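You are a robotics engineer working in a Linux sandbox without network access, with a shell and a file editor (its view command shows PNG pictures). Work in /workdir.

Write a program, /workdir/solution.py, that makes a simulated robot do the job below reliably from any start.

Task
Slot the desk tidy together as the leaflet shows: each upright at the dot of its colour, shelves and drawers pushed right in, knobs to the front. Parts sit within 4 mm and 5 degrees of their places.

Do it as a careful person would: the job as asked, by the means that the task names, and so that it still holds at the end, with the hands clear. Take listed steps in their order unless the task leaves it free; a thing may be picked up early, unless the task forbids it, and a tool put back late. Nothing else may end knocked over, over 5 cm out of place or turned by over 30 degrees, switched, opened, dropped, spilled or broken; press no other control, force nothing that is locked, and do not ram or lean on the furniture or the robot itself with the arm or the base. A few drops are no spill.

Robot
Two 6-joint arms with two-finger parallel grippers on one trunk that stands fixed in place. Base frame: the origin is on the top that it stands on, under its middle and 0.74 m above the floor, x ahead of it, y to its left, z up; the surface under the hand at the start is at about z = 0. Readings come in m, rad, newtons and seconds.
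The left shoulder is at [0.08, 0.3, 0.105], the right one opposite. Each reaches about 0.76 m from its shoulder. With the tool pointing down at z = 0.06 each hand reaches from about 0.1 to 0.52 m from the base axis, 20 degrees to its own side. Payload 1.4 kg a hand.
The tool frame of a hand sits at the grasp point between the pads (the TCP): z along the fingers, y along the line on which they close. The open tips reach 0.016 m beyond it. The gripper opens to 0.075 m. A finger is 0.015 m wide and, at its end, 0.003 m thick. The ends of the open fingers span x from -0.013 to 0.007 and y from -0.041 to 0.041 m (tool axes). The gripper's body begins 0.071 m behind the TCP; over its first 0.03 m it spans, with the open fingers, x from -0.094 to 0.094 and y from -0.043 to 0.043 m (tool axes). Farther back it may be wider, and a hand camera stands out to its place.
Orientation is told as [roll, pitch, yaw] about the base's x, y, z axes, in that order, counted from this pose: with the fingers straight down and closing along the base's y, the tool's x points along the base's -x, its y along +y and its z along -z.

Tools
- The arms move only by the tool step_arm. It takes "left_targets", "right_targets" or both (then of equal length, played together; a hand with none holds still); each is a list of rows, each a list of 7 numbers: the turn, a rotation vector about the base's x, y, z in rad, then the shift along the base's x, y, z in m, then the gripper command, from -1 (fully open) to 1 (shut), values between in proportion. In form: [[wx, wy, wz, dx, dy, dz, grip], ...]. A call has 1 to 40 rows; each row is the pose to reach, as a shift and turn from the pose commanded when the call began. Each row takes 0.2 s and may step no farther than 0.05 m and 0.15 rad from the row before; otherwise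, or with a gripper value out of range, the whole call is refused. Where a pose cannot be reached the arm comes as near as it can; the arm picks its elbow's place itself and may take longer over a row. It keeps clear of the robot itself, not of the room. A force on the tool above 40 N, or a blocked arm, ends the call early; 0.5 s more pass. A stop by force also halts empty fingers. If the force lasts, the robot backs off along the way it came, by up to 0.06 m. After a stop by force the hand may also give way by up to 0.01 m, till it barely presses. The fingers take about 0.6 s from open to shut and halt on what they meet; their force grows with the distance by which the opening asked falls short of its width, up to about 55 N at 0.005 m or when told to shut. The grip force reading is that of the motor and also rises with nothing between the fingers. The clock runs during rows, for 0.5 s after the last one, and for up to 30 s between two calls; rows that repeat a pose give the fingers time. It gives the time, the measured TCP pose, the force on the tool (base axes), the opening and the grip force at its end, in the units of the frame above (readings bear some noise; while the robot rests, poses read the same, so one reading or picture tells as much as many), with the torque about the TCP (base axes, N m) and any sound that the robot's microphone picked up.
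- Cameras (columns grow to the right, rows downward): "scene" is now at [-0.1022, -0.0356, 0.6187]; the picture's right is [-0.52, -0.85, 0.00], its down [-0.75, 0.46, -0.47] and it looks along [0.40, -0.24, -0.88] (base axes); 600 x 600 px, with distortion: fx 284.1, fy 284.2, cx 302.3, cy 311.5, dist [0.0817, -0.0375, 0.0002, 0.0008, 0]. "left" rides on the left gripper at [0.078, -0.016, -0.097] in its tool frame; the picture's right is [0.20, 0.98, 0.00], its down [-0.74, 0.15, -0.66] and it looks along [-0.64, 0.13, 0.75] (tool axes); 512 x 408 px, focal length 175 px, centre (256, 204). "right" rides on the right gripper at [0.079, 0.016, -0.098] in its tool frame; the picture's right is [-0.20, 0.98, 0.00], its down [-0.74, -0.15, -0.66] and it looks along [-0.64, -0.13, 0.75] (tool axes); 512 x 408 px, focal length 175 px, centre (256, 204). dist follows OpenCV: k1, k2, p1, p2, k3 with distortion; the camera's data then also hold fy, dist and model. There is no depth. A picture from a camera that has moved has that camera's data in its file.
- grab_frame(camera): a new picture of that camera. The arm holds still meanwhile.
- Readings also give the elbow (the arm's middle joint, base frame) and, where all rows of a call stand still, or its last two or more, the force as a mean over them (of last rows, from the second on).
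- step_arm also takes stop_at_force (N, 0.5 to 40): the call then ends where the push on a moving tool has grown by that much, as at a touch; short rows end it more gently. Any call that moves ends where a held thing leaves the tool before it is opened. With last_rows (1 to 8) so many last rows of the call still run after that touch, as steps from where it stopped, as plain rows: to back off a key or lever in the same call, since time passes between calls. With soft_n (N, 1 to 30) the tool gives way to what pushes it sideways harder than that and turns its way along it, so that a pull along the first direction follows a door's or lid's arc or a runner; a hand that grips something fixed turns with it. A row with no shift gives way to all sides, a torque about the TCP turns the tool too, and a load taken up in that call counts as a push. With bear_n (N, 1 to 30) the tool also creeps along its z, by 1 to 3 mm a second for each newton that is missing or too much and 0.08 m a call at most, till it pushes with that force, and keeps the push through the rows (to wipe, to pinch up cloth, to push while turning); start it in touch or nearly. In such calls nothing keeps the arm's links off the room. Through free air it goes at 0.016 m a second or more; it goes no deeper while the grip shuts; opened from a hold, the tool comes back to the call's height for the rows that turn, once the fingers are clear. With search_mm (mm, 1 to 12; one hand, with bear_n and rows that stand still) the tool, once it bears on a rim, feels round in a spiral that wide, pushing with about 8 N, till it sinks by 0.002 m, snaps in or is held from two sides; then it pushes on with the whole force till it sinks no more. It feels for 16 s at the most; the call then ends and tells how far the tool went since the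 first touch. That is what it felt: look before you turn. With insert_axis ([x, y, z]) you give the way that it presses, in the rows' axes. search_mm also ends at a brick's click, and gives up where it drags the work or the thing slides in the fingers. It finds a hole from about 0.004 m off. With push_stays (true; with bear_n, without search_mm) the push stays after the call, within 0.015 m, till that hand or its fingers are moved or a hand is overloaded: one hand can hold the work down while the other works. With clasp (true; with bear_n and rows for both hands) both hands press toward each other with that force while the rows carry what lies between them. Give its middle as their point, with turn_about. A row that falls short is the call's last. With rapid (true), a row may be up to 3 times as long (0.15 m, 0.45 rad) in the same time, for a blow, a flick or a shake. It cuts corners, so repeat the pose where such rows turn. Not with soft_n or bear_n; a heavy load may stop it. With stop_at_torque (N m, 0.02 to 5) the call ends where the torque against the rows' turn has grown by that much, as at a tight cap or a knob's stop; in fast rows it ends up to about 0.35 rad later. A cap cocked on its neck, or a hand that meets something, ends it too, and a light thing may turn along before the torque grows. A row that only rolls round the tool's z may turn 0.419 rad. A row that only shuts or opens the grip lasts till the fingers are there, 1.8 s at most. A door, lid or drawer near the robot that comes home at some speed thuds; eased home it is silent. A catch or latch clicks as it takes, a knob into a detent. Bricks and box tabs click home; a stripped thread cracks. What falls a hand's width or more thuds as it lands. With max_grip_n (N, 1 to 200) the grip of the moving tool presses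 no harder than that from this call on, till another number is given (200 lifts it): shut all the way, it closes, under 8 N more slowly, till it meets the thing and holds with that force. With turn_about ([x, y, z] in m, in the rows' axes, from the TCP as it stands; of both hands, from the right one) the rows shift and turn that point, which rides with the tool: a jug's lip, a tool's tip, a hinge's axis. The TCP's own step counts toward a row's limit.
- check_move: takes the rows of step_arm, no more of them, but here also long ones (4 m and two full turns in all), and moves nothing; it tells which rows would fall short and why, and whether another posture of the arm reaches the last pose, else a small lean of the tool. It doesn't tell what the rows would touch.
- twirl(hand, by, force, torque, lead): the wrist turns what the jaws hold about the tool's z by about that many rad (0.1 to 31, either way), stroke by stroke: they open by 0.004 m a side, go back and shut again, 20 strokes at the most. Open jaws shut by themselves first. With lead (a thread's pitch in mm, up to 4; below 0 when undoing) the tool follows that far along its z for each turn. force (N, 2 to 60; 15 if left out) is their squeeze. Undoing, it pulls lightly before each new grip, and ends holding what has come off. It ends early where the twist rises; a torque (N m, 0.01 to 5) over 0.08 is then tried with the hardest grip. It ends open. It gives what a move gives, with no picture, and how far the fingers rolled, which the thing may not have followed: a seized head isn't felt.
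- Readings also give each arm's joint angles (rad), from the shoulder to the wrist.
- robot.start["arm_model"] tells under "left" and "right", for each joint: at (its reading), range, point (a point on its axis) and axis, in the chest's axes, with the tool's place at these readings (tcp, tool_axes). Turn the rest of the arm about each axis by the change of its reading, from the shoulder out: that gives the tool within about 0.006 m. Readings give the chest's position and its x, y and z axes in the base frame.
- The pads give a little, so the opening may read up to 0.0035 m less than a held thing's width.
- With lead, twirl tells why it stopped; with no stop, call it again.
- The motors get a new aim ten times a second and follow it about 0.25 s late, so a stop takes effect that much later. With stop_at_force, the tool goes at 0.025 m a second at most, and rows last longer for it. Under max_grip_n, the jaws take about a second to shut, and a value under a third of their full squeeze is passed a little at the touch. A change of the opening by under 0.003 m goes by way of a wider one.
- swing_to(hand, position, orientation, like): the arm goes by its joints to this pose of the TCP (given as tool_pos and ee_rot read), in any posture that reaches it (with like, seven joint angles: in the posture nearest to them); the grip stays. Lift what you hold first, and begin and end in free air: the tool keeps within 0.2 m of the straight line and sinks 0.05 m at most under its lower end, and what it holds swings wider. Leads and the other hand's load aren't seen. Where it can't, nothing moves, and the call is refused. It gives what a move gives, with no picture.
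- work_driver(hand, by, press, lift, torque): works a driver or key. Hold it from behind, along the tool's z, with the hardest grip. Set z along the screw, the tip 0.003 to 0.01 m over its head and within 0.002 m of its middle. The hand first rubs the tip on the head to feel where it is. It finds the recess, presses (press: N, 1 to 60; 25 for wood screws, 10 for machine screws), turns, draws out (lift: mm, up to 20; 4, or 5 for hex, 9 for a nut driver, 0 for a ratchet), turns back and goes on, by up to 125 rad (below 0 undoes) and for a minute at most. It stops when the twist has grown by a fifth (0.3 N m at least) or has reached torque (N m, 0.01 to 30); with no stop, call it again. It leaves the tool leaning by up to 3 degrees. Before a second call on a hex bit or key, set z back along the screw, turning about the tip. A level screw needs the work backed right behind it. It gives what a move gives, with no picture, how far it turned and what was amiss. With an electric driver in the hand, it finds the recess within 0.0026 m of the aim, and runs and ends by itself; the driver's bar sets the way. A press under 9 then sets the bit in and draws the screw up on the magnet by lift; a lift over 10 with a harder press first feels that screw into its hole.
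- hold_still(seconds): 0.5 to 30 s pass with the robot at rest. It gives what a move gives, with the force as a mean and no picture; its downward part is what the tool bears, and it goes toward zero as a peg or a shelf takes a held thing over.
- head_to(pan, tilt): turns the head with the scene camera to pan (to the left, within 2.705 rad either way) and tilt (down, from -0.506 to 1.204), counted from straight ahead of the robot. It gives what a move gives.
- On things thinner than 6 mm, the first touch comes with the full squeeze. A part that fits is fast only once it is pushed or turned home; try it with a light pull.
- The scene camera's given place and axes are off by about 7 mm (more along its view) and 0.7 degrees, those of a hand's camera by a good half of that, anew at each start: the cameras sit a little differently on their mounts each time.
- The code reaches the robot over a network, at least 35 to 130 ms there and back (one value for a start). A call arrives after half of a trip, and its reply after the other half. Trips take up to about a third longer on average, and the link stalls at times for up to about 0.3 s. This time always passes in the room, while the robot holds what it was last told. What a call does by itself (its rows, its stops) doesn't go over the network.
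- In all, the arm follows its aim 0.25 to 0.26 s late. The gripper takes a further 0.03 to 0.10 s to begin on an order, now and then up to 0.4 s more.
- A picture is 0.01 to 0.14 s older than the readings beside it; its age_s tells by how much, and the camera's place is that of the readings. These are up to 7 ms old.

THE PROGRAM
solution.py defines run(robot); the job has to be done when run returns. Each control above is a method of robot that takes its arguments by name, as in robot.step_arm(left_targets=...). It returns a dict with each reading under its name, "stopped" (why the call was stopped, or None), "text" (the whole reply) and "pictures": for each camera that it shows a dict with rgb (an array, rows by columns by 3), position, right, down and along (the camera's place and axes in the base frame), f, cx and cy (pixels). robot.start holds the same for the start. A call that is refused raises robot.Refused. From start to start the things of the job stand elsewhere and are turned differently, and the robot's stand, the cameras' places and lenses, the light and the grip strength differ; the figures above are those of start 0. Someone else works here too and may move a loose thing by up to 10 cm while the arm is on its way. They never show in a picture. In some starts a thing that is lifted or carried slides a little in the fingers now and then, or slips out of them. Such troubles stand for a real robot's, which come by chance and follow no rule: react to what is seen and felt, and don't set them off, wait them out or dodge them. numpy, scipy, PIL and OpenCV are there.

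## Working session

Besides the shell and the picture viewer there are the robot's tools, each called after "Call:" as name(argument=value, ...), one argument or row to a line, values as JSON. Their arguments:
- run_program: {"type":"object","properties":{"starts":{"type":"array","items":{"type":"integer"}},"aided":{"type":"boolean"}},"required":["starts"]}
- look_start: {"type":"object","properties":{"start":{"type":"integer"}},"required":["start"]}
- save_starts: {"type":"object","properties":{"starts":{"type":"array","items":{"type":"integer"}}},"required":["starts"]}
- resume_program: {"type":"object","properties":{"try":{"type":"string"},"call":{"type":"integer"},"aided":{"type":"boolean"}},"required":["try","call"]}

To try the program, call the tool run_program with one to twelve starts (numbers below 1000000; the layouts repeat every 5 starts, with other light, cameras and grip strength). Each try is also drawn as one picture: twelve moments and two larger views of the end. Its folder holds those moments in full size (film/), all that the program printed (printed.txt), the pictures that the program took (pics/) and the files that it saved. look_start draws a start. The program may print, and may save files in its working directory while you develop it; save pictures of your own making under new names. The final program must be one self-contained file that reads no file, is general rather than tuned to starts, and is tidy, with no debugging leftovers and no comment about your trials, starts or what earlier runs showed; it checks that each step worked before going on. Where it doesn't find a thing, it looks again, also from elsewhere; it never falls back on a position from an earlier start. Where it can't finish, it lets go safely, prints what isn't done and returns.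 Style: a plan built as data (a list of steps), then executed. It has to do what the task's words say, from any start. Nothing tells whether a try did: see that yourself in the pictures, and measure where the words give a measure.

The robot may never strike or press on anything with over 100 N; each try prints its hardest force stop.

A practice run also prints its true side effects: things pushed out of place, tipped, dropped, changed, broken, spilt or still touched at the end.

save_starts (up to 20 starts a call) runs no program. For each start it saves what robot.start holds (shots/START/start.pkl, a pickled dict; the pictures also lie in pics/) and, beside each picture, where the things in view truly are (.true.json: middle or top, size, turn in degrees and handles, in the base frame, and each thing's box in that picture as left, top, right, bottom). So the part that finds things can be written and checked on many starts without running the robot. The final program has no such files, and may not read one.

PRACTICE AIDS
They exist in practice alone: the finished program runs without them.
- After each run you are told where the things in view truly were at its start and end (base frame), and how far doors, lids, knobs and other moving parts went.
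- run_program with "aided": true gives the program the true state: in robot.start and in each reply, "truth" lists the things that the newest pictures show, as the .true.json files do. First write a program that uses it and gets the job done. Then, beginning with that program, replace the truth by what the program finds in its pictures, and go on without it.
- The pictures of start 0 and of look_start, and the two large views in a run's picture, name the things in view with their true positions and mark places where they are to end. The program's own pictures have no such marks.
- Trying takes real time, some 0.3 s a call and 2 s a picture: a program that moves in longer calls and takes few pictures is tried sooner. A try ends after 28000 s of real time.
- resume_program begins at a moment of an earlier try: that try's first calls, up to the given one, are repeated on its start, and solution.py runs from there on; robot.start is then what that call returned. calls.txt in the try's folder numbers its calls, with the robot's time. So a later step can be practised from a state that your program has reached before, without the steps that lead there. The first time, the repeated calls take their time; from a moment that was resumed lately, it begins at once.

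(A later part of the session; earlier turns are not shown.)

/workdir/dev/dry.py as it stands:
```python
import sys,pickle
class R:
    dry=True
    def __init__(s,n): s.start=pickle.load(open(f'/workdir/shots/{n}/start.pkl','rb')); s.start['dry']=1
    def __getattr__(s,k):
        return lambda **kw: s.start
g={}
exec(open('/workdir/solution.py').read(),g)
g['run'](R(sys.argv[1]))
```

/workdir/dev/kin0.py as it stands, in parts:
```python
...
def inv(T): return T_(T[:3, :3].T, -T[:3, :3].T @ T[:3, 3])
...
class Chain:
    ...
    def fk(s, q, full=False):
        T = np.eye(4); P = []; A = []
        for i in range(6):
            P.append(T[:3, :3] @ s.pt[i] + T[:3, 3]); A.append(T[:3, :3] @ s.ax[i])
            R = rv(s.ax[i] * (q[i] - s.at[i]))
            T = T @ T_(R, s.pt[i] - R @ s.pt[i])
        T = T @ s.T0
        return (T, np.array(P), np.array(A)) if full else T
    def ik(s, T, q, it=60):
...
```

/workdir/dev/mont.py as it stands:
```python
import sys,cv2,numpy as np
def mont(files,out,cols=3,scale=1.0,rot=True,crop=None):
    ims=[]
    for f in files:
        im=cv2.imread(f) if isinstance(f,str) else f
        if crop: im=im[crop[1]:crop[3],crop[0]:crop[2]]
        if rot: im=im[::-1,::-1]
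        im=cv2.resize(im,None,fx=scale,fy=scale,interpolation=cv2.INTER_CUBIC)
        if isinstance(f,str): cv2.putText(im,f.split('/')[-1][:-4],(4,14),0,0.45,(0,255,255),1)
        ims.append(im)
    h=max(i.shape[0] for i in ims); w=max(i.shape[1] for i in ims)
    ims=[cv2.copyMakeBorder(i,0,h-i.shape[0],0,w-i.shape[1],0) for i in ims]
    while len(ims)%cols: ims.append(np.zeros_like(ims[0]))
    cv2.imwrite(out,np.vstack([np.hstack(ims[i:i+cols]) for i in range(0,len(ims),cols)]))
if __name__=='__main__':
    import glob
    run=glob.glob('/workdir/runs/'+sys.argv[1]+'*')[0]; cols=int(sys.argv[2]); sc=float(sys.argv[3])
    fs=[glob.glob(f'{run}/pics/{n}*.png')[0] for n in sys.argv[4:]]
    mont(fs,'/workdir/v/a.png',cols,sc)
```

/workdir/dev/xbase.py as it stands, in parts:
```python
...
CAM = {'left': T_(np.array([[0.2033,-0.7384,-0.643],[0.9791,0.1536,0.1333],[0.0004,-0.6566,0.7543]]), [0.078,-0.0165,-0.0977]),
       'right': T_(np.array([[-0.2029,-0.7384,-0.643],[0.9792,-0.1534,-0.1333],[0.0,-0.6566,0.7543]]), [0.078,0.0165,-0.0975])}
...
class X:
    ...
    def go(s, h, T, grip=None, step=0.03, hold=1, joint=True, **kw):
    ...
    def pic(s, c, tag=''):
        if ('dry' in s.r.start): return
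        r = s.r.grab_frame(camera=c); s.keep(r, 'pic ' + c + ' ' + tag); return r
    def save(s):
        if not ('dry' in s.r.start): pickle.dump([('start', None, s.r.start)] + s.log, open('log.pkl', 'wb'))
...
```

View /workdir/v/a.png

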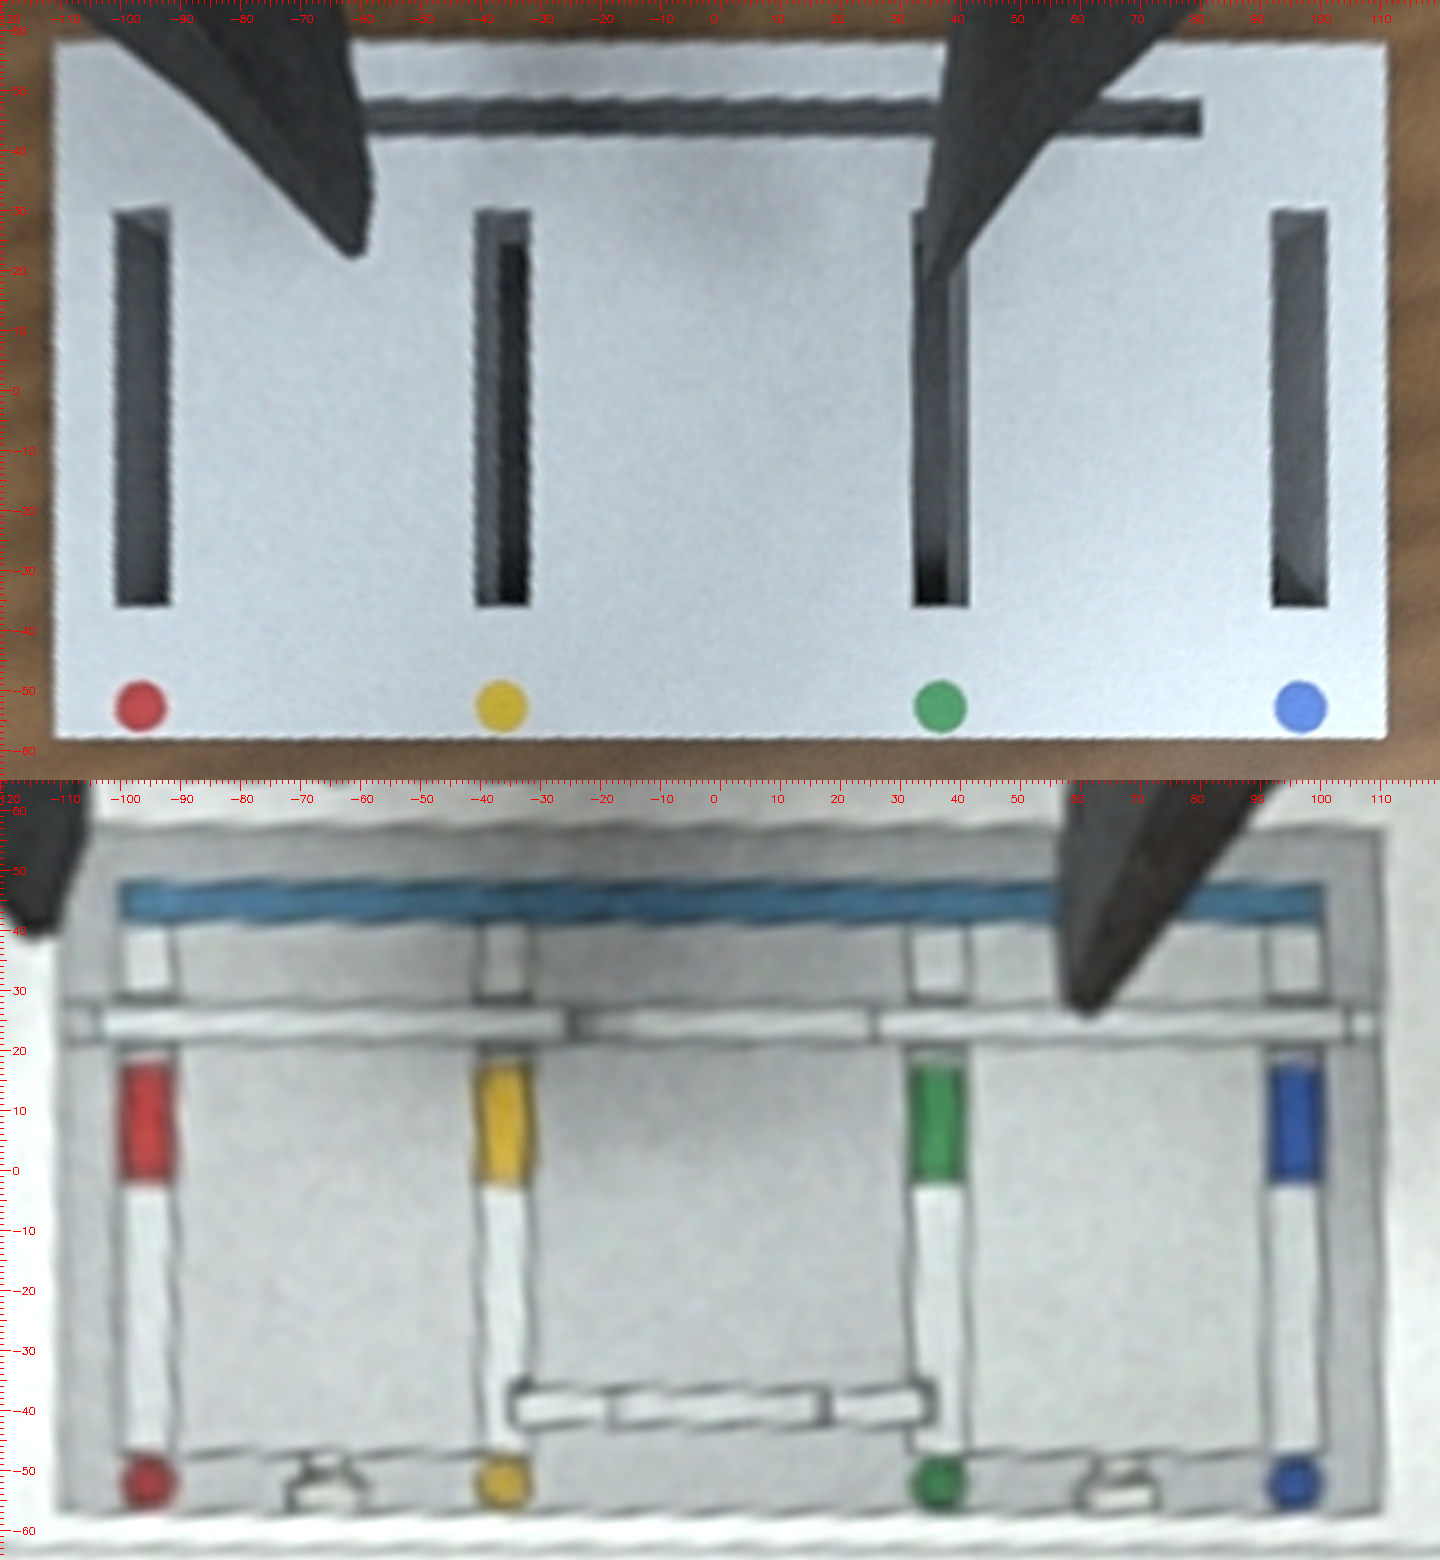

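```bash
cd /workdir/dev; python3 -c "
import pickle
L=pickle.load(open('../runs/004_start4/log.pkl','rb'))
for tag,c,r in L:
    b=[t for t in r.get('truth',[]) if 'base' in t['name']]
    if tag=='go': print(r['t'],r['left_tool_pos'],r['left_ee_rot'],end=' ')
    else: print(b[0]['centre'],b[0]['yaw'] if b else None)
" | tail -9; cd ..; python3 - <<'EOF'
import sys; sys.path.insert(0,'dev')
from mont import *
r='runs/006_start4/pics/'
ims=[cv2.imread(r+n+'.png')[::-1,::-1] for n in ['053_left','048_left','064_right','059_right','051_left','042_left']]
bx=[(230,180,380,380),(230,160,350,300),(100,220,300,408),(0,20,200,280),(240,160,380,330),(160,190,370,310)]
o=[]
for im,b in zip(ims,bx):
    c=im[b[1]:b[3],b[0]:b[2]]; s=min(620/c.shape[0],560/c.shape[1]); o.append(cv2.resize(c,None,fx=s,fy=s,interpolation=cv2.INTER_CUBIC))
mont(o,'v/a.png',3,1,rot=False)
EOF
```

```text
15.2 [0.4917, 0.3024, 0.0948] [-0.017, -0.52, -0.012] [0.259, 0.105, 0.01] -112.0
16.9 [0.494, 0.2029, 0.0711] [-0.021, -0.557, -0.012] [0.259, 0.105, 0.01] -112.0
18.4 [0.4908, 0.1241, 0.0635] [-0.024, -0.557, -0.011] [0.259, 0.105, 0.01] -112.0
20.5 [0.3466, 0.1723, 0.0567] [0.004, -0.026, -0.375] [0.305, 0.06, 0.01] -109.0
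21.9 [0.3256, 0.178, 0.0355] [-0.002, -0.085, -0.384] [0.324, 0.041, 0.01] -109.0
23.6 [0.3207, 0.1761, 0.0342] [-0.014, 0.356, -0.382] [0.316, 0.041, 0.01] -107.0
25.5 [0.3115, 0.1719, 0.1336] [-0.011, -0.002, -0.017] [0.312, 0.042, 0.01] -105.0
28.4 [0.3118, 0.4636, 0.1407] [0.005, -0.028, 0.274] [0.312, 0.042, 0.01] -105.0
30.0 [0.277, 0.4605, 0.0426] [-0.015, 0.017, 0.265] [0.312, 0.042, 0.01] -105.0
```

View /workdir/v/a.png

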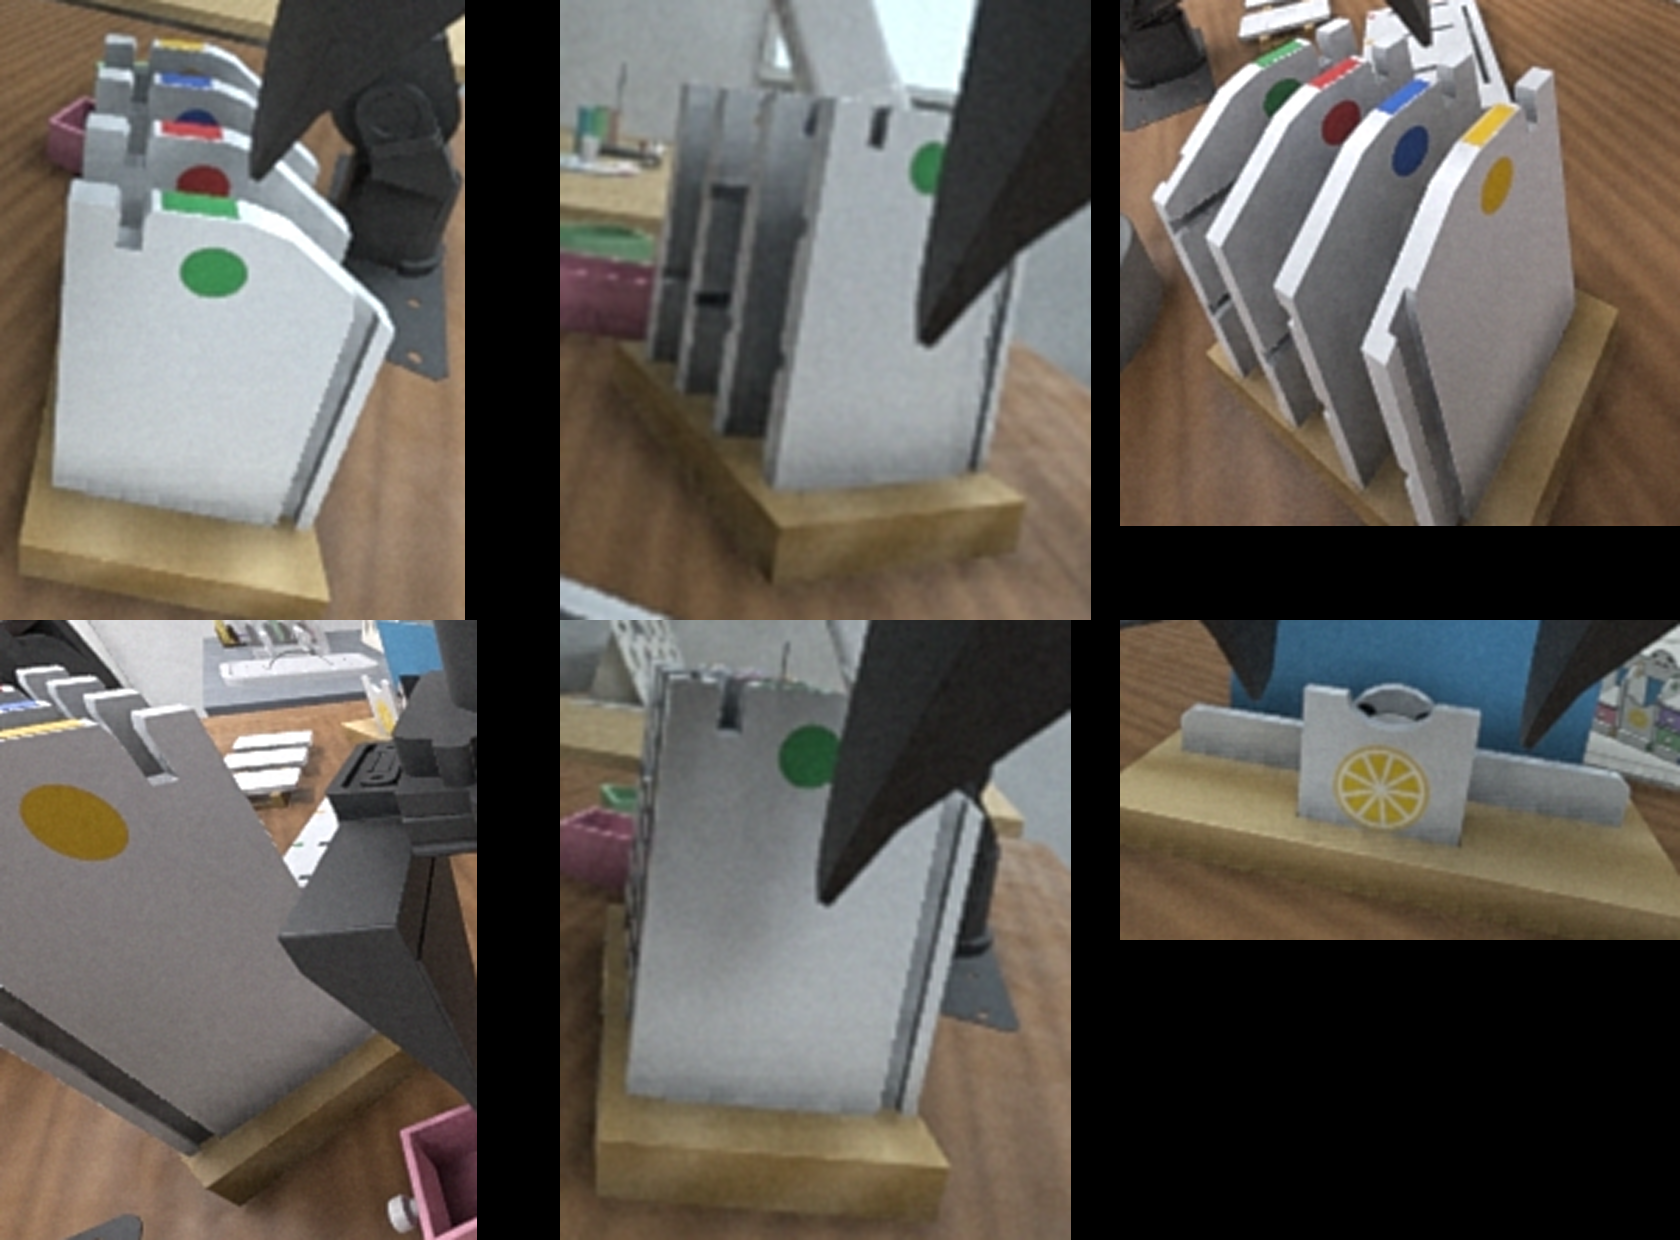

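```bash
mkdir -p /workdir/src && cd /workdir/src && cat > a_geom.py <<'EOF'
import cv2
import numpy as np
from scipy.spatial.transform import Rotation

MM = 0.001
DEG = np.pi / 180
HANDS = ("left", "right")


# ---------------------------------------------------------------- poses

def turn(vector):
    """Rotation matrix of a rotation vector."""
    return cv2.Rodrigues(np.array(vector, float))[0]


def turn_vector(matrix):
    """Rotation vector of a rotation matrix."""
    return Rotation.from_matrix(matrix[:3, :3]).as_rotvec()


def frame(rotation=None, origin=(0, 0, 0)):
    pose = np.eye(4)
    if rotation is not None:
        pose[:3, :3] = rotation
    pose[:3, 3] = origin
    return pose


def shift(x=0.0, y=0.0, z=0.0):
    return frame(None, (x, y, z))


def spin(x=0.0, y=0.0, z=0.0):
    return frame(turn((x, y, z)))


def inverse(pose):
    return frame(pose[:3, :3].T, -pose[:3, :3].T @ pose[:3, 3])


def apply(pose, points):
    return np.asarray(points) @ pose[:3, :3].T + pose[:3, 3]


def twist_pose(twist):
    """Pose of six numbers: shift, then rotation vector."""
    return frame(turn(twist[3:]), twist[:3])


def pose_twist(pose):
    return np.r_[pose[:3, 3], turn_vector(pose)]


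def on_table(x, y, yaw):
    return frame(turn((0, 0, yaw)), (x, y, 0))


def heading(pose):
    return np.arctan2(pose[1, 0], pose[0, 0])


def between(first, last, share):
    """The pose a share of the way along the straight line from first to last."""
    rotation = turn(share * turn_vector(last[:3, :3] @ first[:3, :3].T)) @ first[:3, :3]
    return frame(rotation, first[:3, 3] + share * (last[:3, 3] - first[:3, 3]))


def norm(vectors):
    return np.linalg.norm(vectors, axis=-1)


def cross(a, b):
    return np.stack([a[..., 1] * b[..., 2] - a[..., 2] * b[..., 1],
                     a[..., 2] * b[..., 0] - a[..., 0] * b[..., 2],
                     a[..., 0] * b[..., 1] - a[..., 1] * b[..., 0]], axis=-1)


EOF
cat > b_shape.py <<'EOF'
# ---------------------------------------------------------------- solid models

PAINTS = {
    "white": (200, 200, 200), "dark": (45, 45, 45), "black": (35, 35, 35), "table": (135, 90, 55),
    "pine": (175, 145, 85), "board": (60, 125, 170), "red": (195, 60, 65), "yellow": (205, 170, 45),
    "green": (70, 155, 90), "blue": (70, 110, 215), "pink": (190, 100, 125), "mint": (105, 160, 110),
    "purple": (125, 100, 175)}
PAINT_INDEX = {name: index for index, name in enumerate(PAINTS)}
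PAINT_RGB = np.array(list(PAINTS.values()), float)


class Prism:
    """An outline (mm) drawn out along one axis; the outline's coordinates are the other two axes."""

    def __init__(self, outline, axis, low, high, paint="white"):
        outline = np.array(outline, float) * MM
        following = np.roll(outline, -1, axis=0)
        if np.sum(outline[:, 0] * following[:, 1] - outline[:, 1] * following[:, 0]) < 0:
            outline = outline[::-1]
        self.corner = outline
        self.side = np.roll(outline, -1, axis=0) - outline
        self.outward = self.side[:, ::-1] * (1, -1) / norm(self.side)[:, None]
        self.axis, self.plane = axis, [k for k in range(3) if k != axis]
        self.low, self.high = sorted((low * MM, high * MM))
        self.paint = PAINT_INDEX[paint]
        self.bounds = np.array([self.lift(outline.min(0), self.low), self.lift(outline.max(0), self.high)])

    def lift(self, flat, level):
        points = np.zeros(np.shape(flat)[:-1] + (3,))
        points[..., self.plane] = flat
        points[..., self.axis] = level
        return points

    def encloses(self, flat):
        above = flat[:, 1:] - self.corner[:, 1]
        spans = (above < 0) != (above < self.side[:, 1])
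        edge = self.corner[:, 0] + above * self.side[:, 0] / (self.side[:, 1] + 1e-12)
        return np.sum(spans & (flat[:, :1] < edge), axis=1) % 2 == 1

    def contains(self, points):
        level = points[:, self.axis]
        return (level > self.low) & (level < self.high) & self.encloses(points[:, self.plane])

    def cast(self, eye, rays):
        """Ray parameter of the first hit (inf for none) and the normal there."""
        reach, normal = np.full(len(rays), np.inf), np.zeros((len(rays), 3))
        slabs = (self.bounds[:, None] - eye) / (rays + 1e-12)
        near = np.flatnonzero(np.maximum(slabs.min(0).max(1), 0) <= slabs.max(0).min(1))
        if len(near) == 0:
            return reach, normal
        flat, rise, start = rays[near][:, self.plane], rays[near, self.axis] + 1e-12, eye[self.plane]
        facing = flat @ self.outward.T
        t = np.sum((self.corner - start) * self.outward, axis=1) / np.minimum(facing, -1e-12)
        along = (t * (flat @ self.side.T) + np.sum((start - self.corner) * self.side, axis=1))
        level = eye[self.axis] + t * rise[:, None]
        t[(facing >= 0) | (t < 0) | (along < 0) | (along > np.sum(self.side ** 2, axis=1))
          | (level < self.low) | (level > self.high)] = np.inf
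        wall = t.min(1)
        cap = (np.where(rise > 0, self.low, self.high) - eye[self.axis]) / rise
        cap[(cap < 0) | ~self.encloses(start + cap[:, None] * flat)] = np.inf
        reach[near] = np.minimum(wall, cap)
        normal[near] = np.where((cap < wall)[:, None], self.lift(0 * flat, -np.sign(rise)),
                                self.lift(self.outward[t.argmin(1)], 0))
        return reach, normal

    def edges(self):
        for level in (self.low, self.high):
            yield from zip(self.lift(self.corner, level), self.lift(self.corner + self.side, level))
        sharp = self.corner[np.sum(self.outward * np.roll(self.outward, 1, axis=0), axis=1) < 0.8]
        yield from zip(self.lift(sharp, self.low), self.lift(sharp, self.high))


def rectangle(u0, u1, v0, v1):
    return [(u0, v0), (u1, v0), (u1, v1), (u0, v1)]


def circle(u, v, radius, sides=12):
    angle = (np.arange(sides) + 0.5) * 2 * np.pi / sides
    radius = radius * 2 / (1 + np.cos(np.pi / sides))
    return np.c_[u + radius * np.cos(angle), v + radius * np.sin(angle)]


def mirrored(half):
    """A whole outline from its right half."""
    return list(half) + [(-u, v) for u, v in reversed(half) if u]


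def block(x0, x1, y0, y1, z0, z1, paint="white"):
    return Prism(rectangle(x0, x1, y0, y1), 2, z0, z1, paint)


class Shape:
    """Prisms and thin painted marks on them, with points strung along all their real edges."""

    SPACING = 2.5 * MM

    def __init__(self, solids, marks=()):
        self.solids, self.prisms = list(solids), list(solids) + list(marks)
        points, tangents = self.string(edge for solid in self.solids for edge in solid.edges())
        real = self.is_crease(points, tangents)
        points, tangents = points[real], tangents[real]
        for mark in marks:
            level = (mark.low + mark.high) / 2
            rim = self.string(zip(mark.lift(mark.corner, level), mark.lift(mark.corner + mark.side, level)))
            points, tangents = np.r_[points, rim[0]], np.r_[tangents, rim[1]]
        unique = np.sort(np.unique(np.round(points / (0.6 * MM)), axis=0, return_index=True)[1])
        self.points, self.tangents = points[unique], tangents[unique]
        corners = np.concatenate([solid.bounds for solid in self.solids])
        self.bounds = np.array([corners.min(0), corners.max(0)])
        self.middle = self.bounds.mean(0)

    def string(self, edges):
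        points, tangents = [], []
        for first, last in edges:
            length = norm(last - first)
            count = max(1, round(length / self.SPACING))
            points.append(first + np.outer((np.arange(count) + 0.5) / count, last - first))
            tangents.append(np.tile((last - first) / length, (count, 1)))
        return np.concatenate(points), np.concatenate(tangents)

    def contains(self, points):
        return np.any([solid.contains(points) for solid in self.solids], axis=0)

    def is_crease(self, points, tangents):
        first = cross(tangents, np.array([0.36, 0.48, 0.8]))
        first /= norm(first)[:, None]
        second = cross(tangents, first)
        filled = sum(self.contains(points + 0.1 * MM * (np.cos(angle) * first + np.sin(angle) * second))
                     .astype(int) for angle in (np.arange(12) + 0.3) * np.pi / 6)
        return (filled > 0) & (filled < 12) & (filled != 6)


def cast(bodies, eye, rays):
    """First hits of rays on (shape, pose) pairs: ray parameter, normal, paint and the body's index."""
    reach, normal = np.full(len(rays), np.inf), np.zeros((len(rays), 3))
    paint, owner = np.full(len(rays), -1), np.full(len(rays), -1)
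    for index, (shape, pose) in enumerate(bodies):
        local_eye, local = apply(inverse(pose), eye), rays @ pose[:3, :3]
        slabs = (shape.bounds[:, None] + [[[-MM]], [[MM]]] - local_eye) / (local + 1e-12)
        near = np.flatnonzero(np.maximum(slabs.min(0).max(1), 0) <= slabs.max(0).min(1))
        for prism in shape.prisms if len(near) else ():
            t, n = prism.cast(local_eye, local[near])
            closer = t < reach[near]
            hit = near[closer]
            reach[hit], normal[hit] = t[closer], n[closer] @ pose[:3, :3].T
            paint[hit], owner[hit] = prism.paint, index
    return reach, normal, paint, owner


EOF
cat > c_parts.py <<'EOF'
# ---------------------------------------------------------------- the kit, in mm
# Each part's own frame is turned as it stands in the tidy: x to the right, y to the back, z up.

SLOT_X = {"red": -96.5, "yellow": -36.5, "green": 36.5, "blue": 96.5}
FILM = 0.03


def base_shape():
    edges = [-111] + [x + side for x in SLOT_X.values() for side in (-4.75, 4.75)] + [111]
    solids = [block(-111, 111, -58, 58, 0, 5), block(-111, 111, -58, -36.2, 5, 20),
              block(-111, 111, 30.2, 42.1, 5, 20), block(-111, 111, 48.6, 58, 5, 20),
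              block(-111, -80.2, 42.1, 48.6, 5, 20), block(80.2, 111, 42.1, 48.6, 5, 20)]
    solids += [block(left, right, -36.2, 30.2, 5, 20) for left, right in zip(edges[::2], edges[1::2])]
    marks = [Prism(circle(x, -52.6, 4.3), 2, 20 - FILM, 20 + FILM, colour) for colour, x in SLOT_X.items()]
    return Shape(solids, marks)


EOF
cat > d_vision.py <<'EOF'
# ---------------------------------------------------------------- pictures

class View:
    """A picture with its lens, and the camera's pose as read and as believed."""

    def __init__(self, picture):
        self.rgb = cv2.GaussianBlur(picture["rgb"].astype(np.float32), (0, 0), 0.5)
        self.focal = np.array([picture["f"], picture.get("fy", picture["f"])])
        self.centre = np.array([picture["cx"], picture["cy"]]) - 0.5
        self.dist = np.array(picture.get("dist", np.zeros(5)), float)
        axes = Rotation.from_matrix(np.c_[picture["right"], picture["down"], picture["along"]])
        self.read = frame(axes.as_matrix(), picture["position"])
        self.pose = self.read.copy()
        self.size = np.array(self.rgb.shape[1::-1])
        self.blind = np.zeros(self.rgb.shape[:2], bool)

    def pixels(self, points):
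        """Where points given in the camera's frame fall in the picture."""
        flat = points[..., :2] / np.maximum(points[..., 2:], 1e-3)
        if self.dist.any():
            k1, k2, p1, p2, _ = self.dist
            x, y = flat[..., 0], flat[..., 1]
            r2 = np.minimum(x * x + y * y, 2.0)
            scale = 1 + k1 * r2 + k2 * r2 * r2
            flat = np.stack([x * scale + 2 * p1 * x * y + p2 * (r2 + 2 * x * x),
                             y * scale + 2 * p2 * x * y + p1 * (r2 + 2 * y * y)], axis=-1)
        return flat * self.focal + self.centre

    def rays(self, pixels):
        """Directions in the camera's frame, with a depth of one."""
        flat = (np.asarray(pixels, float) - self.centre) / self.focal
        if self.dist.any():
            flat = cv2.undistortPoints(flat.reshape(-1, 1, 2), np.eye(3), self.dist).reshape(flat.shape)
        return np.concatenate([flat, np.ones(flat.shape[:-1] + (1,))], axis=-1)

    def shows(self, pixels, border=2):
        inside = np.all((pixels > border) & (pixels < self.size - 1 - border), axis=-1)
        column, row = np.moveaxis(np.clip(np.round(pixels), 0, self.size - 1).astype(int), -1, 0)
        return inside & ~self.blind[row, column]

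    def colours(self, pixels):
        grid = pixels.reshape(len(pixels), -1, 2).astype(np.float32)
        found = cv2.remap(self.rgb, grid, None, cv2.INTER_CUBIC, borderMode=cv2.BORDER_REPLICATE)
        return found.reshape(pixels.shape[:-1] + (3,))


EOF
echo ok
```

```text
ok
```

```bash
cd /workdir/src && cat >> d_vision.py <<'EOF'
def freedom(pivot, shifts_mm, turns_deg):
    """Twists (columns) for shifts along and turns about the axes of a pivot pose, each one spread large."""
    axes, origin = pivot[:3, :3].T, pivot[:3, 3]
    twists = np.r_[np.c_[axes, 0 * axes] * MM, np.c_[cross(origin, axes), axes] * DEG]
    spreads = np.r_[np.broadcast_to(shifts_mm, 3), np.broadcast_to(turns_deg, 3)].astype(float)
    return (twists * spreads[:, None])[spreads > 0].T


def screw(twist):
    """The motion that a twist leads to."""
    move, rotation = twist[:3], twist[3:]
    bent = cross(rotation, move)
    return frame(turn(rotation), move + bent / 2 + cross(rotation, bent) / 6)


class Outline:
    """The visible edge points of some bodies in a view, and the picture's edges found across each."""

    def __init__(self, view, bodies, others, reach):
        eye = inverse(view.pose)
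        bodies = [(shape, eye @ pose) for shape, pose in bodies]
        scene = bodies + [(shape, eye @ pose) for shape, pose in others]
        points = np.concatenate([apply(pose, shape.points) for shape, pose in bodies])
        tangents = np.concatenate([shape.tangents @ pose[:3, :3].T for shape, pose in bodies])
        pixels = view.pixels(points)
        along = view.pixels(points + tangents * Shape.SPACING) - pixels
        length = norm(along) + 1e-9
        thinned = np.diff(np.floor(np.cumsum(np.minimum(length / 2.5, 1))), prepend=0) > 0
        keep = np.flatnonzero(thinned & (points[:, 2] > 0.03) & view.shows(pixels))
        keep = keep[(1 - cast(scene, np.zeros(3), points[keep])[0]) * norm(points[keep]) < 0.4 * MM]
        self.view, self.count = view, len(keep)
        self.points, self.pixels = points[keep], pixels[keep]
        along = along[keep] / length[keep, None]
        self.normals = along[:, ::-1] * (1, -1)
        if self.count:
            self.find_edges(along, self.expected_contrast(scene, eye), reach)

    def expected_contrast(self, scene, eye):
        up, height = eye[:3, 2], self.view.pose[2, 3]
        rays = self.view.rays(np.r_[self.pixels + 0.6 * self.normals, self.pixels - 0.6 * self.normals])
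        _, normal, paint, _ = cast(scene, np.zeros(3), rays)
        colour = PAINT_RGB[paint] * (0.65 + 0.35 * normal @ up)[:, None]
        ground = apply(self.view.pose, rays * (height / np.maximum(-rays @ up, 1e-6))[:, None])
        on_top = (paint < 0) & (np.abs(ground[:, 0] - 0.3) < 0.4) & (np.abs(ground[:, 1]) < 0.8)
        colour[paint < 0] = np.nan
        colour[on_top] = PAINTS["table"]
        return np.nan_to_num(colour[:self.count] - colour[self.count:])

    def find_edges(self, along, contrast, reach):
        steps = np.arange(-reach - 1, reach + 1.01, 0.5)
        lines = self.pixels[:, None] + steps[None, :, None] * self.normals[:, None]
        colour = sum(self.view.colours(lines + k * along[:, None]) for k in (-1, 0, 1)) / 3
        slope = (colour[:, 2:] - colour[:, :-2]) * self.view.shows(lines[:, 1:-1], 0)[..., None]
        size = norm(contrast)
        known = size > 35
        signed = np.einsum("nsc,nc->ns", slope, contrast / (size[:, None] + 1e-9))
        response = np.where(known[:, None], np.maximum(signed, 0), norm(slope))
        before, at, after = response[:, :-2], response[:, 1:-1], response[:, 2:]
        strength = np.where((at >= before) & (at > after) & (at > 4), at * at / (at * at + 150), 0)
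        place = steps[2:-2] + 0.25 * (after - before) / np.maximum(2 * at - before - after, 1e-6)
        best = np.argsort(-strength, axis=1)[:, :2 + reach // 2]
        self.weight = np.where(known, 1.0, 0.5)
        self.strength = np.take_along_axis(strength, best, 1)
        self.offset = np.where(self.strength > 0, np.take_along_axis(place, best, 1), 1e3)

    def travel(self, motion):
        """How far each point goes across its edge, in pixels, if the bodies move so in the camera's frame."""
        return np.sum((self.view.pixels(apply(motion, self.points)) - self.pixels) * self.normals, axis=1)

    def slopes(self, twists):
        return np.stack([self.travel(screw(twist * 0.01)) * 100 for twist in twists.T], axis=1)

    def support(self, travel, width):
        """Each point's best edge: how well it fits, and how far off it lies."""
        miss = self.offset - travel[:, None]
        match = self.strength * np.exp(-0.5 * (miss / width) ** 2)
        best = match.argmax(1)
        rows = np.arange(self.count)
        return match[rows, best], miss[rows, best]

    def search(self, twists, reach, start):
        """The amounts of the twists that lay the most points on edges."""
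        slopes = self.slopes(twists).astype(np.float32)
        grid = np.arange(-reach - 1, reach + 1.01, 0.5)
        random = np.random.default_rng(0)
        rows = (np.arange(self.count) * len(grid)).astype(np.int32)
        seeds, spread = -start[None], 1.0
        for width, draws in ((2.0, 2500), (1.6, 800), (1.2, 600), (0.9, 500), (0.8, 400)):
            match = self.strength[:, None] * np.exp(-0.5 * ((self.offset[:, None] - grid[:, None]) / width) ** 2)
            table = (match.max(2) * self.weight[:, None]).ravel()
            tries = seeds[random.integers(len(seeds), size=draws)]
            tries = np.r_[seeds, 0 * seeds[:1], tries + spread * random.normal(size=tries.shape)]
            cells = np.clip(2 * (tries.astype(np.float32) @ slopes.T + reach + 1) + 0.5, 0, len(grid) - 1)
            score = table[cells.astype(np.int32) + rows].sum(1) / self.weight.sum()
            score -= 0.004 * np.sum((tries + start) ** 2, axis=1)
            seeds, spread = tries[np.argsort(-score)[:12]], spread * 0.42
        return seeds[0]


class Fit:
    """Lays the edges of rigidly joined bodies on those of a picture.

    twists (base frame) tell how the bodies may lie off their given poses. motion is the correction,
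    quality the share of the visible outline that was found, and count the number of points on it.
    """

    def __init__(self, view, bodies, twists, others=(), reach=10):
        eye = inverse(view.pose)
        rotation = eye[:3, :3]
        turns = rotation @ twists[3:]
        local = np.r_[rotation @ twists[:3] + cross(eye[:3, 3], turns.T).T, turns]
        self.amounts = np.zeros(twists.shape[1])
        self.motion, self.quality, self.count = np.eye(4), 0.0, 0
        self.doubt = twists @ twists.T
        for span in ([reach] if reach > 3 else []) + [3, 2]:
            outline = Outline(view, [(shape, self.motion @ pose) for shape, pose in bodies], others, span)
            if outline.count < 12:
                self.quality = 0.0
                return
            step = outline.search(local, span, self.amounts) if span > 3 else 0 * self.amounts
            slopes = outline.slopes(local)
            for width in (1.0, 0.8, 0.6, 0.5) if span > 2 else (0.5, 0.45, 0.4):
                match, miss = outline.support(outline.travel(screw(local @ step)), width)
                weighted = slopes.T * match * outline.weight / 0.6 ** 2
                firmness = weighted @ slopes + np.eye(len(step))
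                step = step + np.linalg.solve(firmness, weighted @ np.clip(miss, -3, 3) - self.amounts - step)
            self.amounts = self.amounts + step
            self.motion = screw(twists @ step) @ self.motion
        match, self.miss = outline.support(outline.travel(screw(local @ step)), 0.8)
        self.outline, self.match, self.count = outline, match, outline.count
        self.quality = np.average(match, weights=outline.weight)
        self.doubt = twists @ np.linalg.solve(firmness, twists.T)


EOF
cd ../dev; cat > lib.py <<'EOF'
import glob,pickle,sys,time
for f in sorted(glob.glob('/workdir/src/[a-y]_*.py')): exec(compile(open(f).read(),f,'exec'))
np.set_printoptions(precision=3,suppress=True,linewidth=170)
def load(run): return pickle.load(open(glob.glob(f'/workdir/runs/{run}*/log.pkl')[0],'rb'))
def draw(view,bodies,others=(),s=3,box=None,rot=True,pad=15,gain=1.0):
    o=Outline(view,bodies,others,2)
    im=np.clip(view.rgb[...,::-1]*gain,0,255).astype(np.uint8)
    if box is None:
        box=[0,0,*view.size] if not o.count else [*np.maximum(o.pixels.min(0)-pad,0).astype(int),*np.minimum(o.pixels.max(0)+pad,view.size).astype(int)]
    c=cv2.resize(im[box[1]:box[3],box[0]:box[2]],None,fx=s,fy=s,interpolation=cv2.INTER_CUBIC)
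    if o.count:
        m,_=o.support(np.zeros(o.count),0.8)
        for p,k in zip(o.pixels,m):
            q=((p-box[:2]+0.5)*s-0.5)*8
            cv2.circle(c,(int(q[0]),int(q[1])),8,(0,255,0) if k>0.4 else (0,0,255),-1,cv2.LINE_AA,3)
    return c[::-1,::-1].copy() if rot else c
def show(ims,cols=2,out='/workdir/v/a.png',maxw=1600):
    h=max(i.shape[0] for i in ims); w=max(i.shape[1] for i in ims)
    ims=[cv2.copyMakeBorder(i,0,h-i.shape[0],0,w-i.shape[1],0) for i in ims]
    while len(ims)%cols: ims.append(np.zeros_like(ims[0]))
    im=np.vstack([np.hstack(ims[i:i+cols]) for i in range(0,len(ims),cols)])
    k=min(1,maxw/im.shape[1],maxw/im.shape[0])
    if k<1: im=cv2.resize(im,None,fx=k,fy=k,interpolation=cv2.INTER_AREA)
    cv2.imwrite(out,im)
def tw(T): t=pose_twist(T); return np.round(np.r_[t[:3]/MM,t[3:]/DEG],2)
EOF
cat > t1.py <<'EOF'
from lib import *
L=load('006'); B=base_shape(); print(len(B.points))
TB=on_table(0.259,0.105,-112*DEG); ims=[]
for tag,c,r in L:
    if tag in('pic left base','pic scene '):
        cam=tag.split()[1]
        v=View(r['pictures'][cam]); t=time.time()
        f=Fit(v,[(B,TB)],freedom(v.pose,6,2.5),reach=24)
        v.pose=inverse(f.motion)@v.pose
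        E=v.pose@inverse(v.read)
        print(tag,f.count,round(f.quality,2),'cam err',(v.pose[:3,3]-v.read[:3,3])/MM,turn_vector(E)/DEG,'rms',np.sqrt(np.average(f.miss.clip(-3,3)**2,weights=f.match)).round(3),round(time.time()-t,2))
        ims.append(draw(v,[(B,TB)],s=2))
show(ims)
EOF
python3 t1.py
```

```text
1512
pic left base 679 0.71 cam err [ 5.538  7.187 -2.888] [ 1.384  0.373 -1.354] rms 0.21 0.17
pic left base 701 0.86 cam err [ 5.069  8.536 -2.535] [ 1.503  0.302 -1.479] rms 0.215 0.16
pic left base 847 0.79 cam err [ 5.927  7.862 -3.246] [ 1.024  0.005 -1.445] rms 0.215 0.17
pic left base 845 0.85 cam err [ 4.531 10.145 -3.073] [ 2.082  0.416 -1.423] rms 0.215 0.18
pic left base 672 0.78 cam err [ 8.069  0.794 -1.888] [ 1.514 -0.342 -1.322] rms 0.17 0.13
pic scene  378 0.79 cam err [ 2.599 -2.508  0.624] [ 0.675 -0.411 -0.522] rms 0.309 0.09
```

View /workdir/v/a.png

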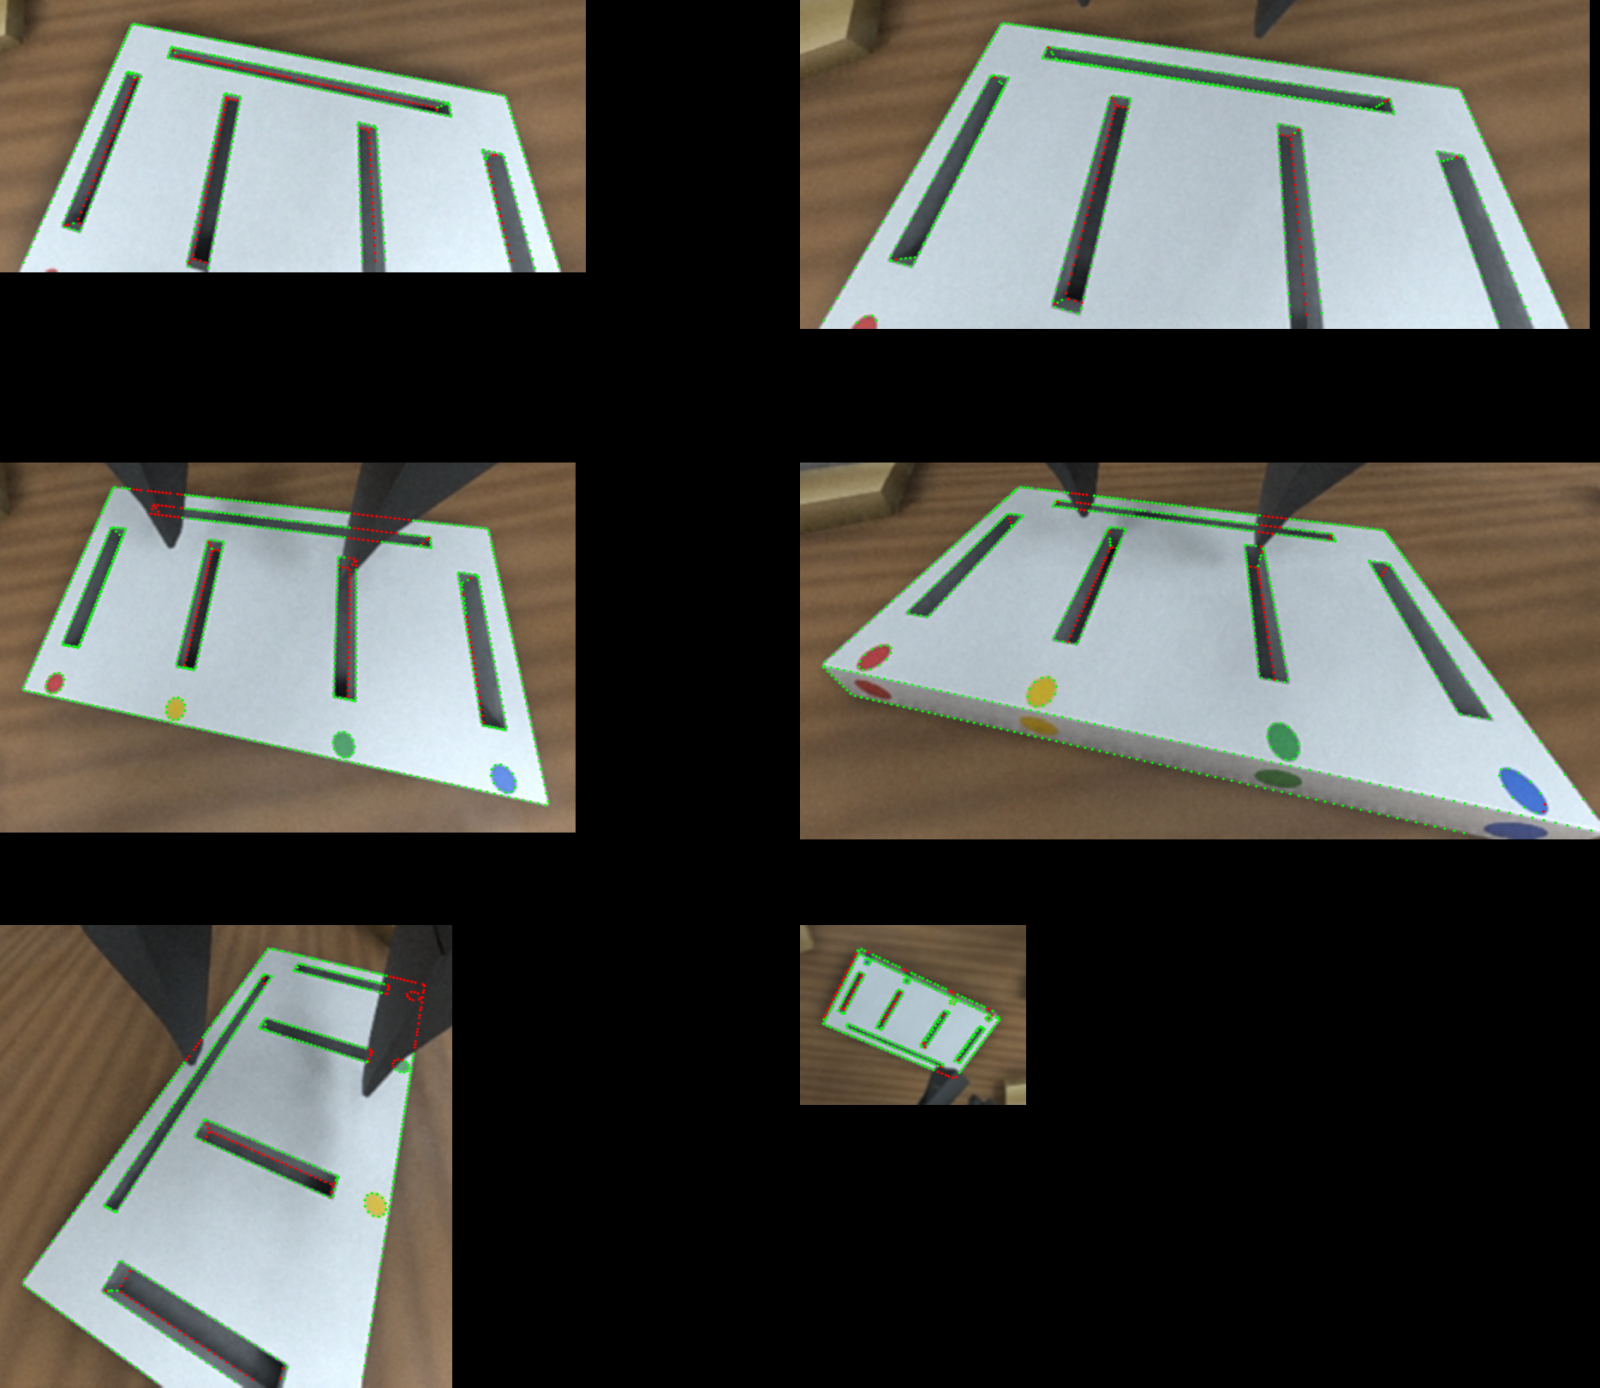

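```bash
cd /workdir/dev && cat > x2.py <<'EOF'
def run(robot):
    x = X(robot); rng = np.random.default_rng(1)
    L, R = 'left', 'right'
    B = np.array([0.247, 0.114, 0.02])
    def rand(h, n, box, yaws):
        k = 0
        while k < n:
            T = pose(*[rng.uniform(*b) for b in box], rng.uniform(-25, 25), rng.uniform(-35, 10), rng.uniform(*yaws))
            c = inv(T @ CAM[h]) @ np.r_[B, 1]; u = c[:2] / c[2] * 175
            if c[2] < 0 or abs(u[0]) > 130 or not -120 < u[1] < -10: continue
            q, e = x.ch[h].ik(T, x.q[h])
            if e > 1e-3: continue
            P = np.array([x.ch[h].fk(x.q[h] + (q - x.q[h]) * t)[:3, 3] for t in np.linspace(0, 1, 12)])
            if P[:, 2].min() < 0.07 or P[:, 1].min() < 0.05: continue
            x.go(h, T, step=0.04); x.pic(h, 'rand'); k += 1
    def steps(h):
        q0 = x.q[h].copy()
        for k in [1, 2, 3, 4, 5, 6, 5, 4, 3, 2, 1, 0, -1, -2, -3, -4, -3, -2, -1, 0, 1]:
            x.go(h, x.ch[h].fk(q0 + k * np.array([.004, .006, .006, .01, .01, .01])), hold=0); x.pic(h, 'step')
    x.go(L, pose(0.33, 0.25, 0.2, 0, -20, 0))
    x.go(L, pose(0.3, 0.15, 0.15, 0, -10, 0))
    rand(L, 22, [(0.17, 0.38), (0.06, 0.22), (0.08, 0.22)], (-120, 50))
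    x.go(L, pose(0.28, 0.13, 0.12, 0, 0, 0)); steps(L)
    x.go(L, pose(0.25, 0.33, 0.2, 0, -25, 0))
    x.go(R, pose(0.36, -0.25, 0.24, 0, -30, 20))
    x.go(R, pose(0.32, 0.1, 0.22, 0, -30, 50))
    rand(R, 20, [(0.2, 0.36), (0.06, 0.2), (0.09, 0.22)], (-30, 120))
    x.save()
EOF
cat kin0.py xbase.py x2.py > ../solution.py; python3 dry.py 3 | grep -c ok;  python3 dry.py 3 | grep UNR; python3 dry.py 3 | tail -8
```

```text
69
right ok [0.269 0.098 0.135] [0.9  0.4  1.42 0.96 1.3  1.28] 5 minz 0.135
right ok [0.248 0.114 0.112] [ 1.32  0.87  0.7   1.48  1.94 -0.46] 18 minz 0.103
right ok [0.212 0.079 0.188] [ 1.08  0.44  1.05  1.34  1.18 -0.54] 6 minz 0.112
right ok [0.249 0.109 0.115] [0.97 0.86 0.7  1.48 1.18 0.31] 8 minz 0.115
right ok [0.207 0.075 0.157] [ 1.28  0.3   1.38  1.06  1.73 -0.13] 8 minz 0.115
right ok [0.29  0.155 0.132] [1.07 0.67 0.93 1.14 1.72 1.13] 12 minz 0.132
right ok [0.202 0.149 0.12 ] [1.23 0.35 1.52 0.68 1.66 0.8 ] 4 minz 0.12
right ok [0.238 0.149 0.159] [1.23 0.76 0.64 1.42 1.88 0.86] 3 minz 0.12
```

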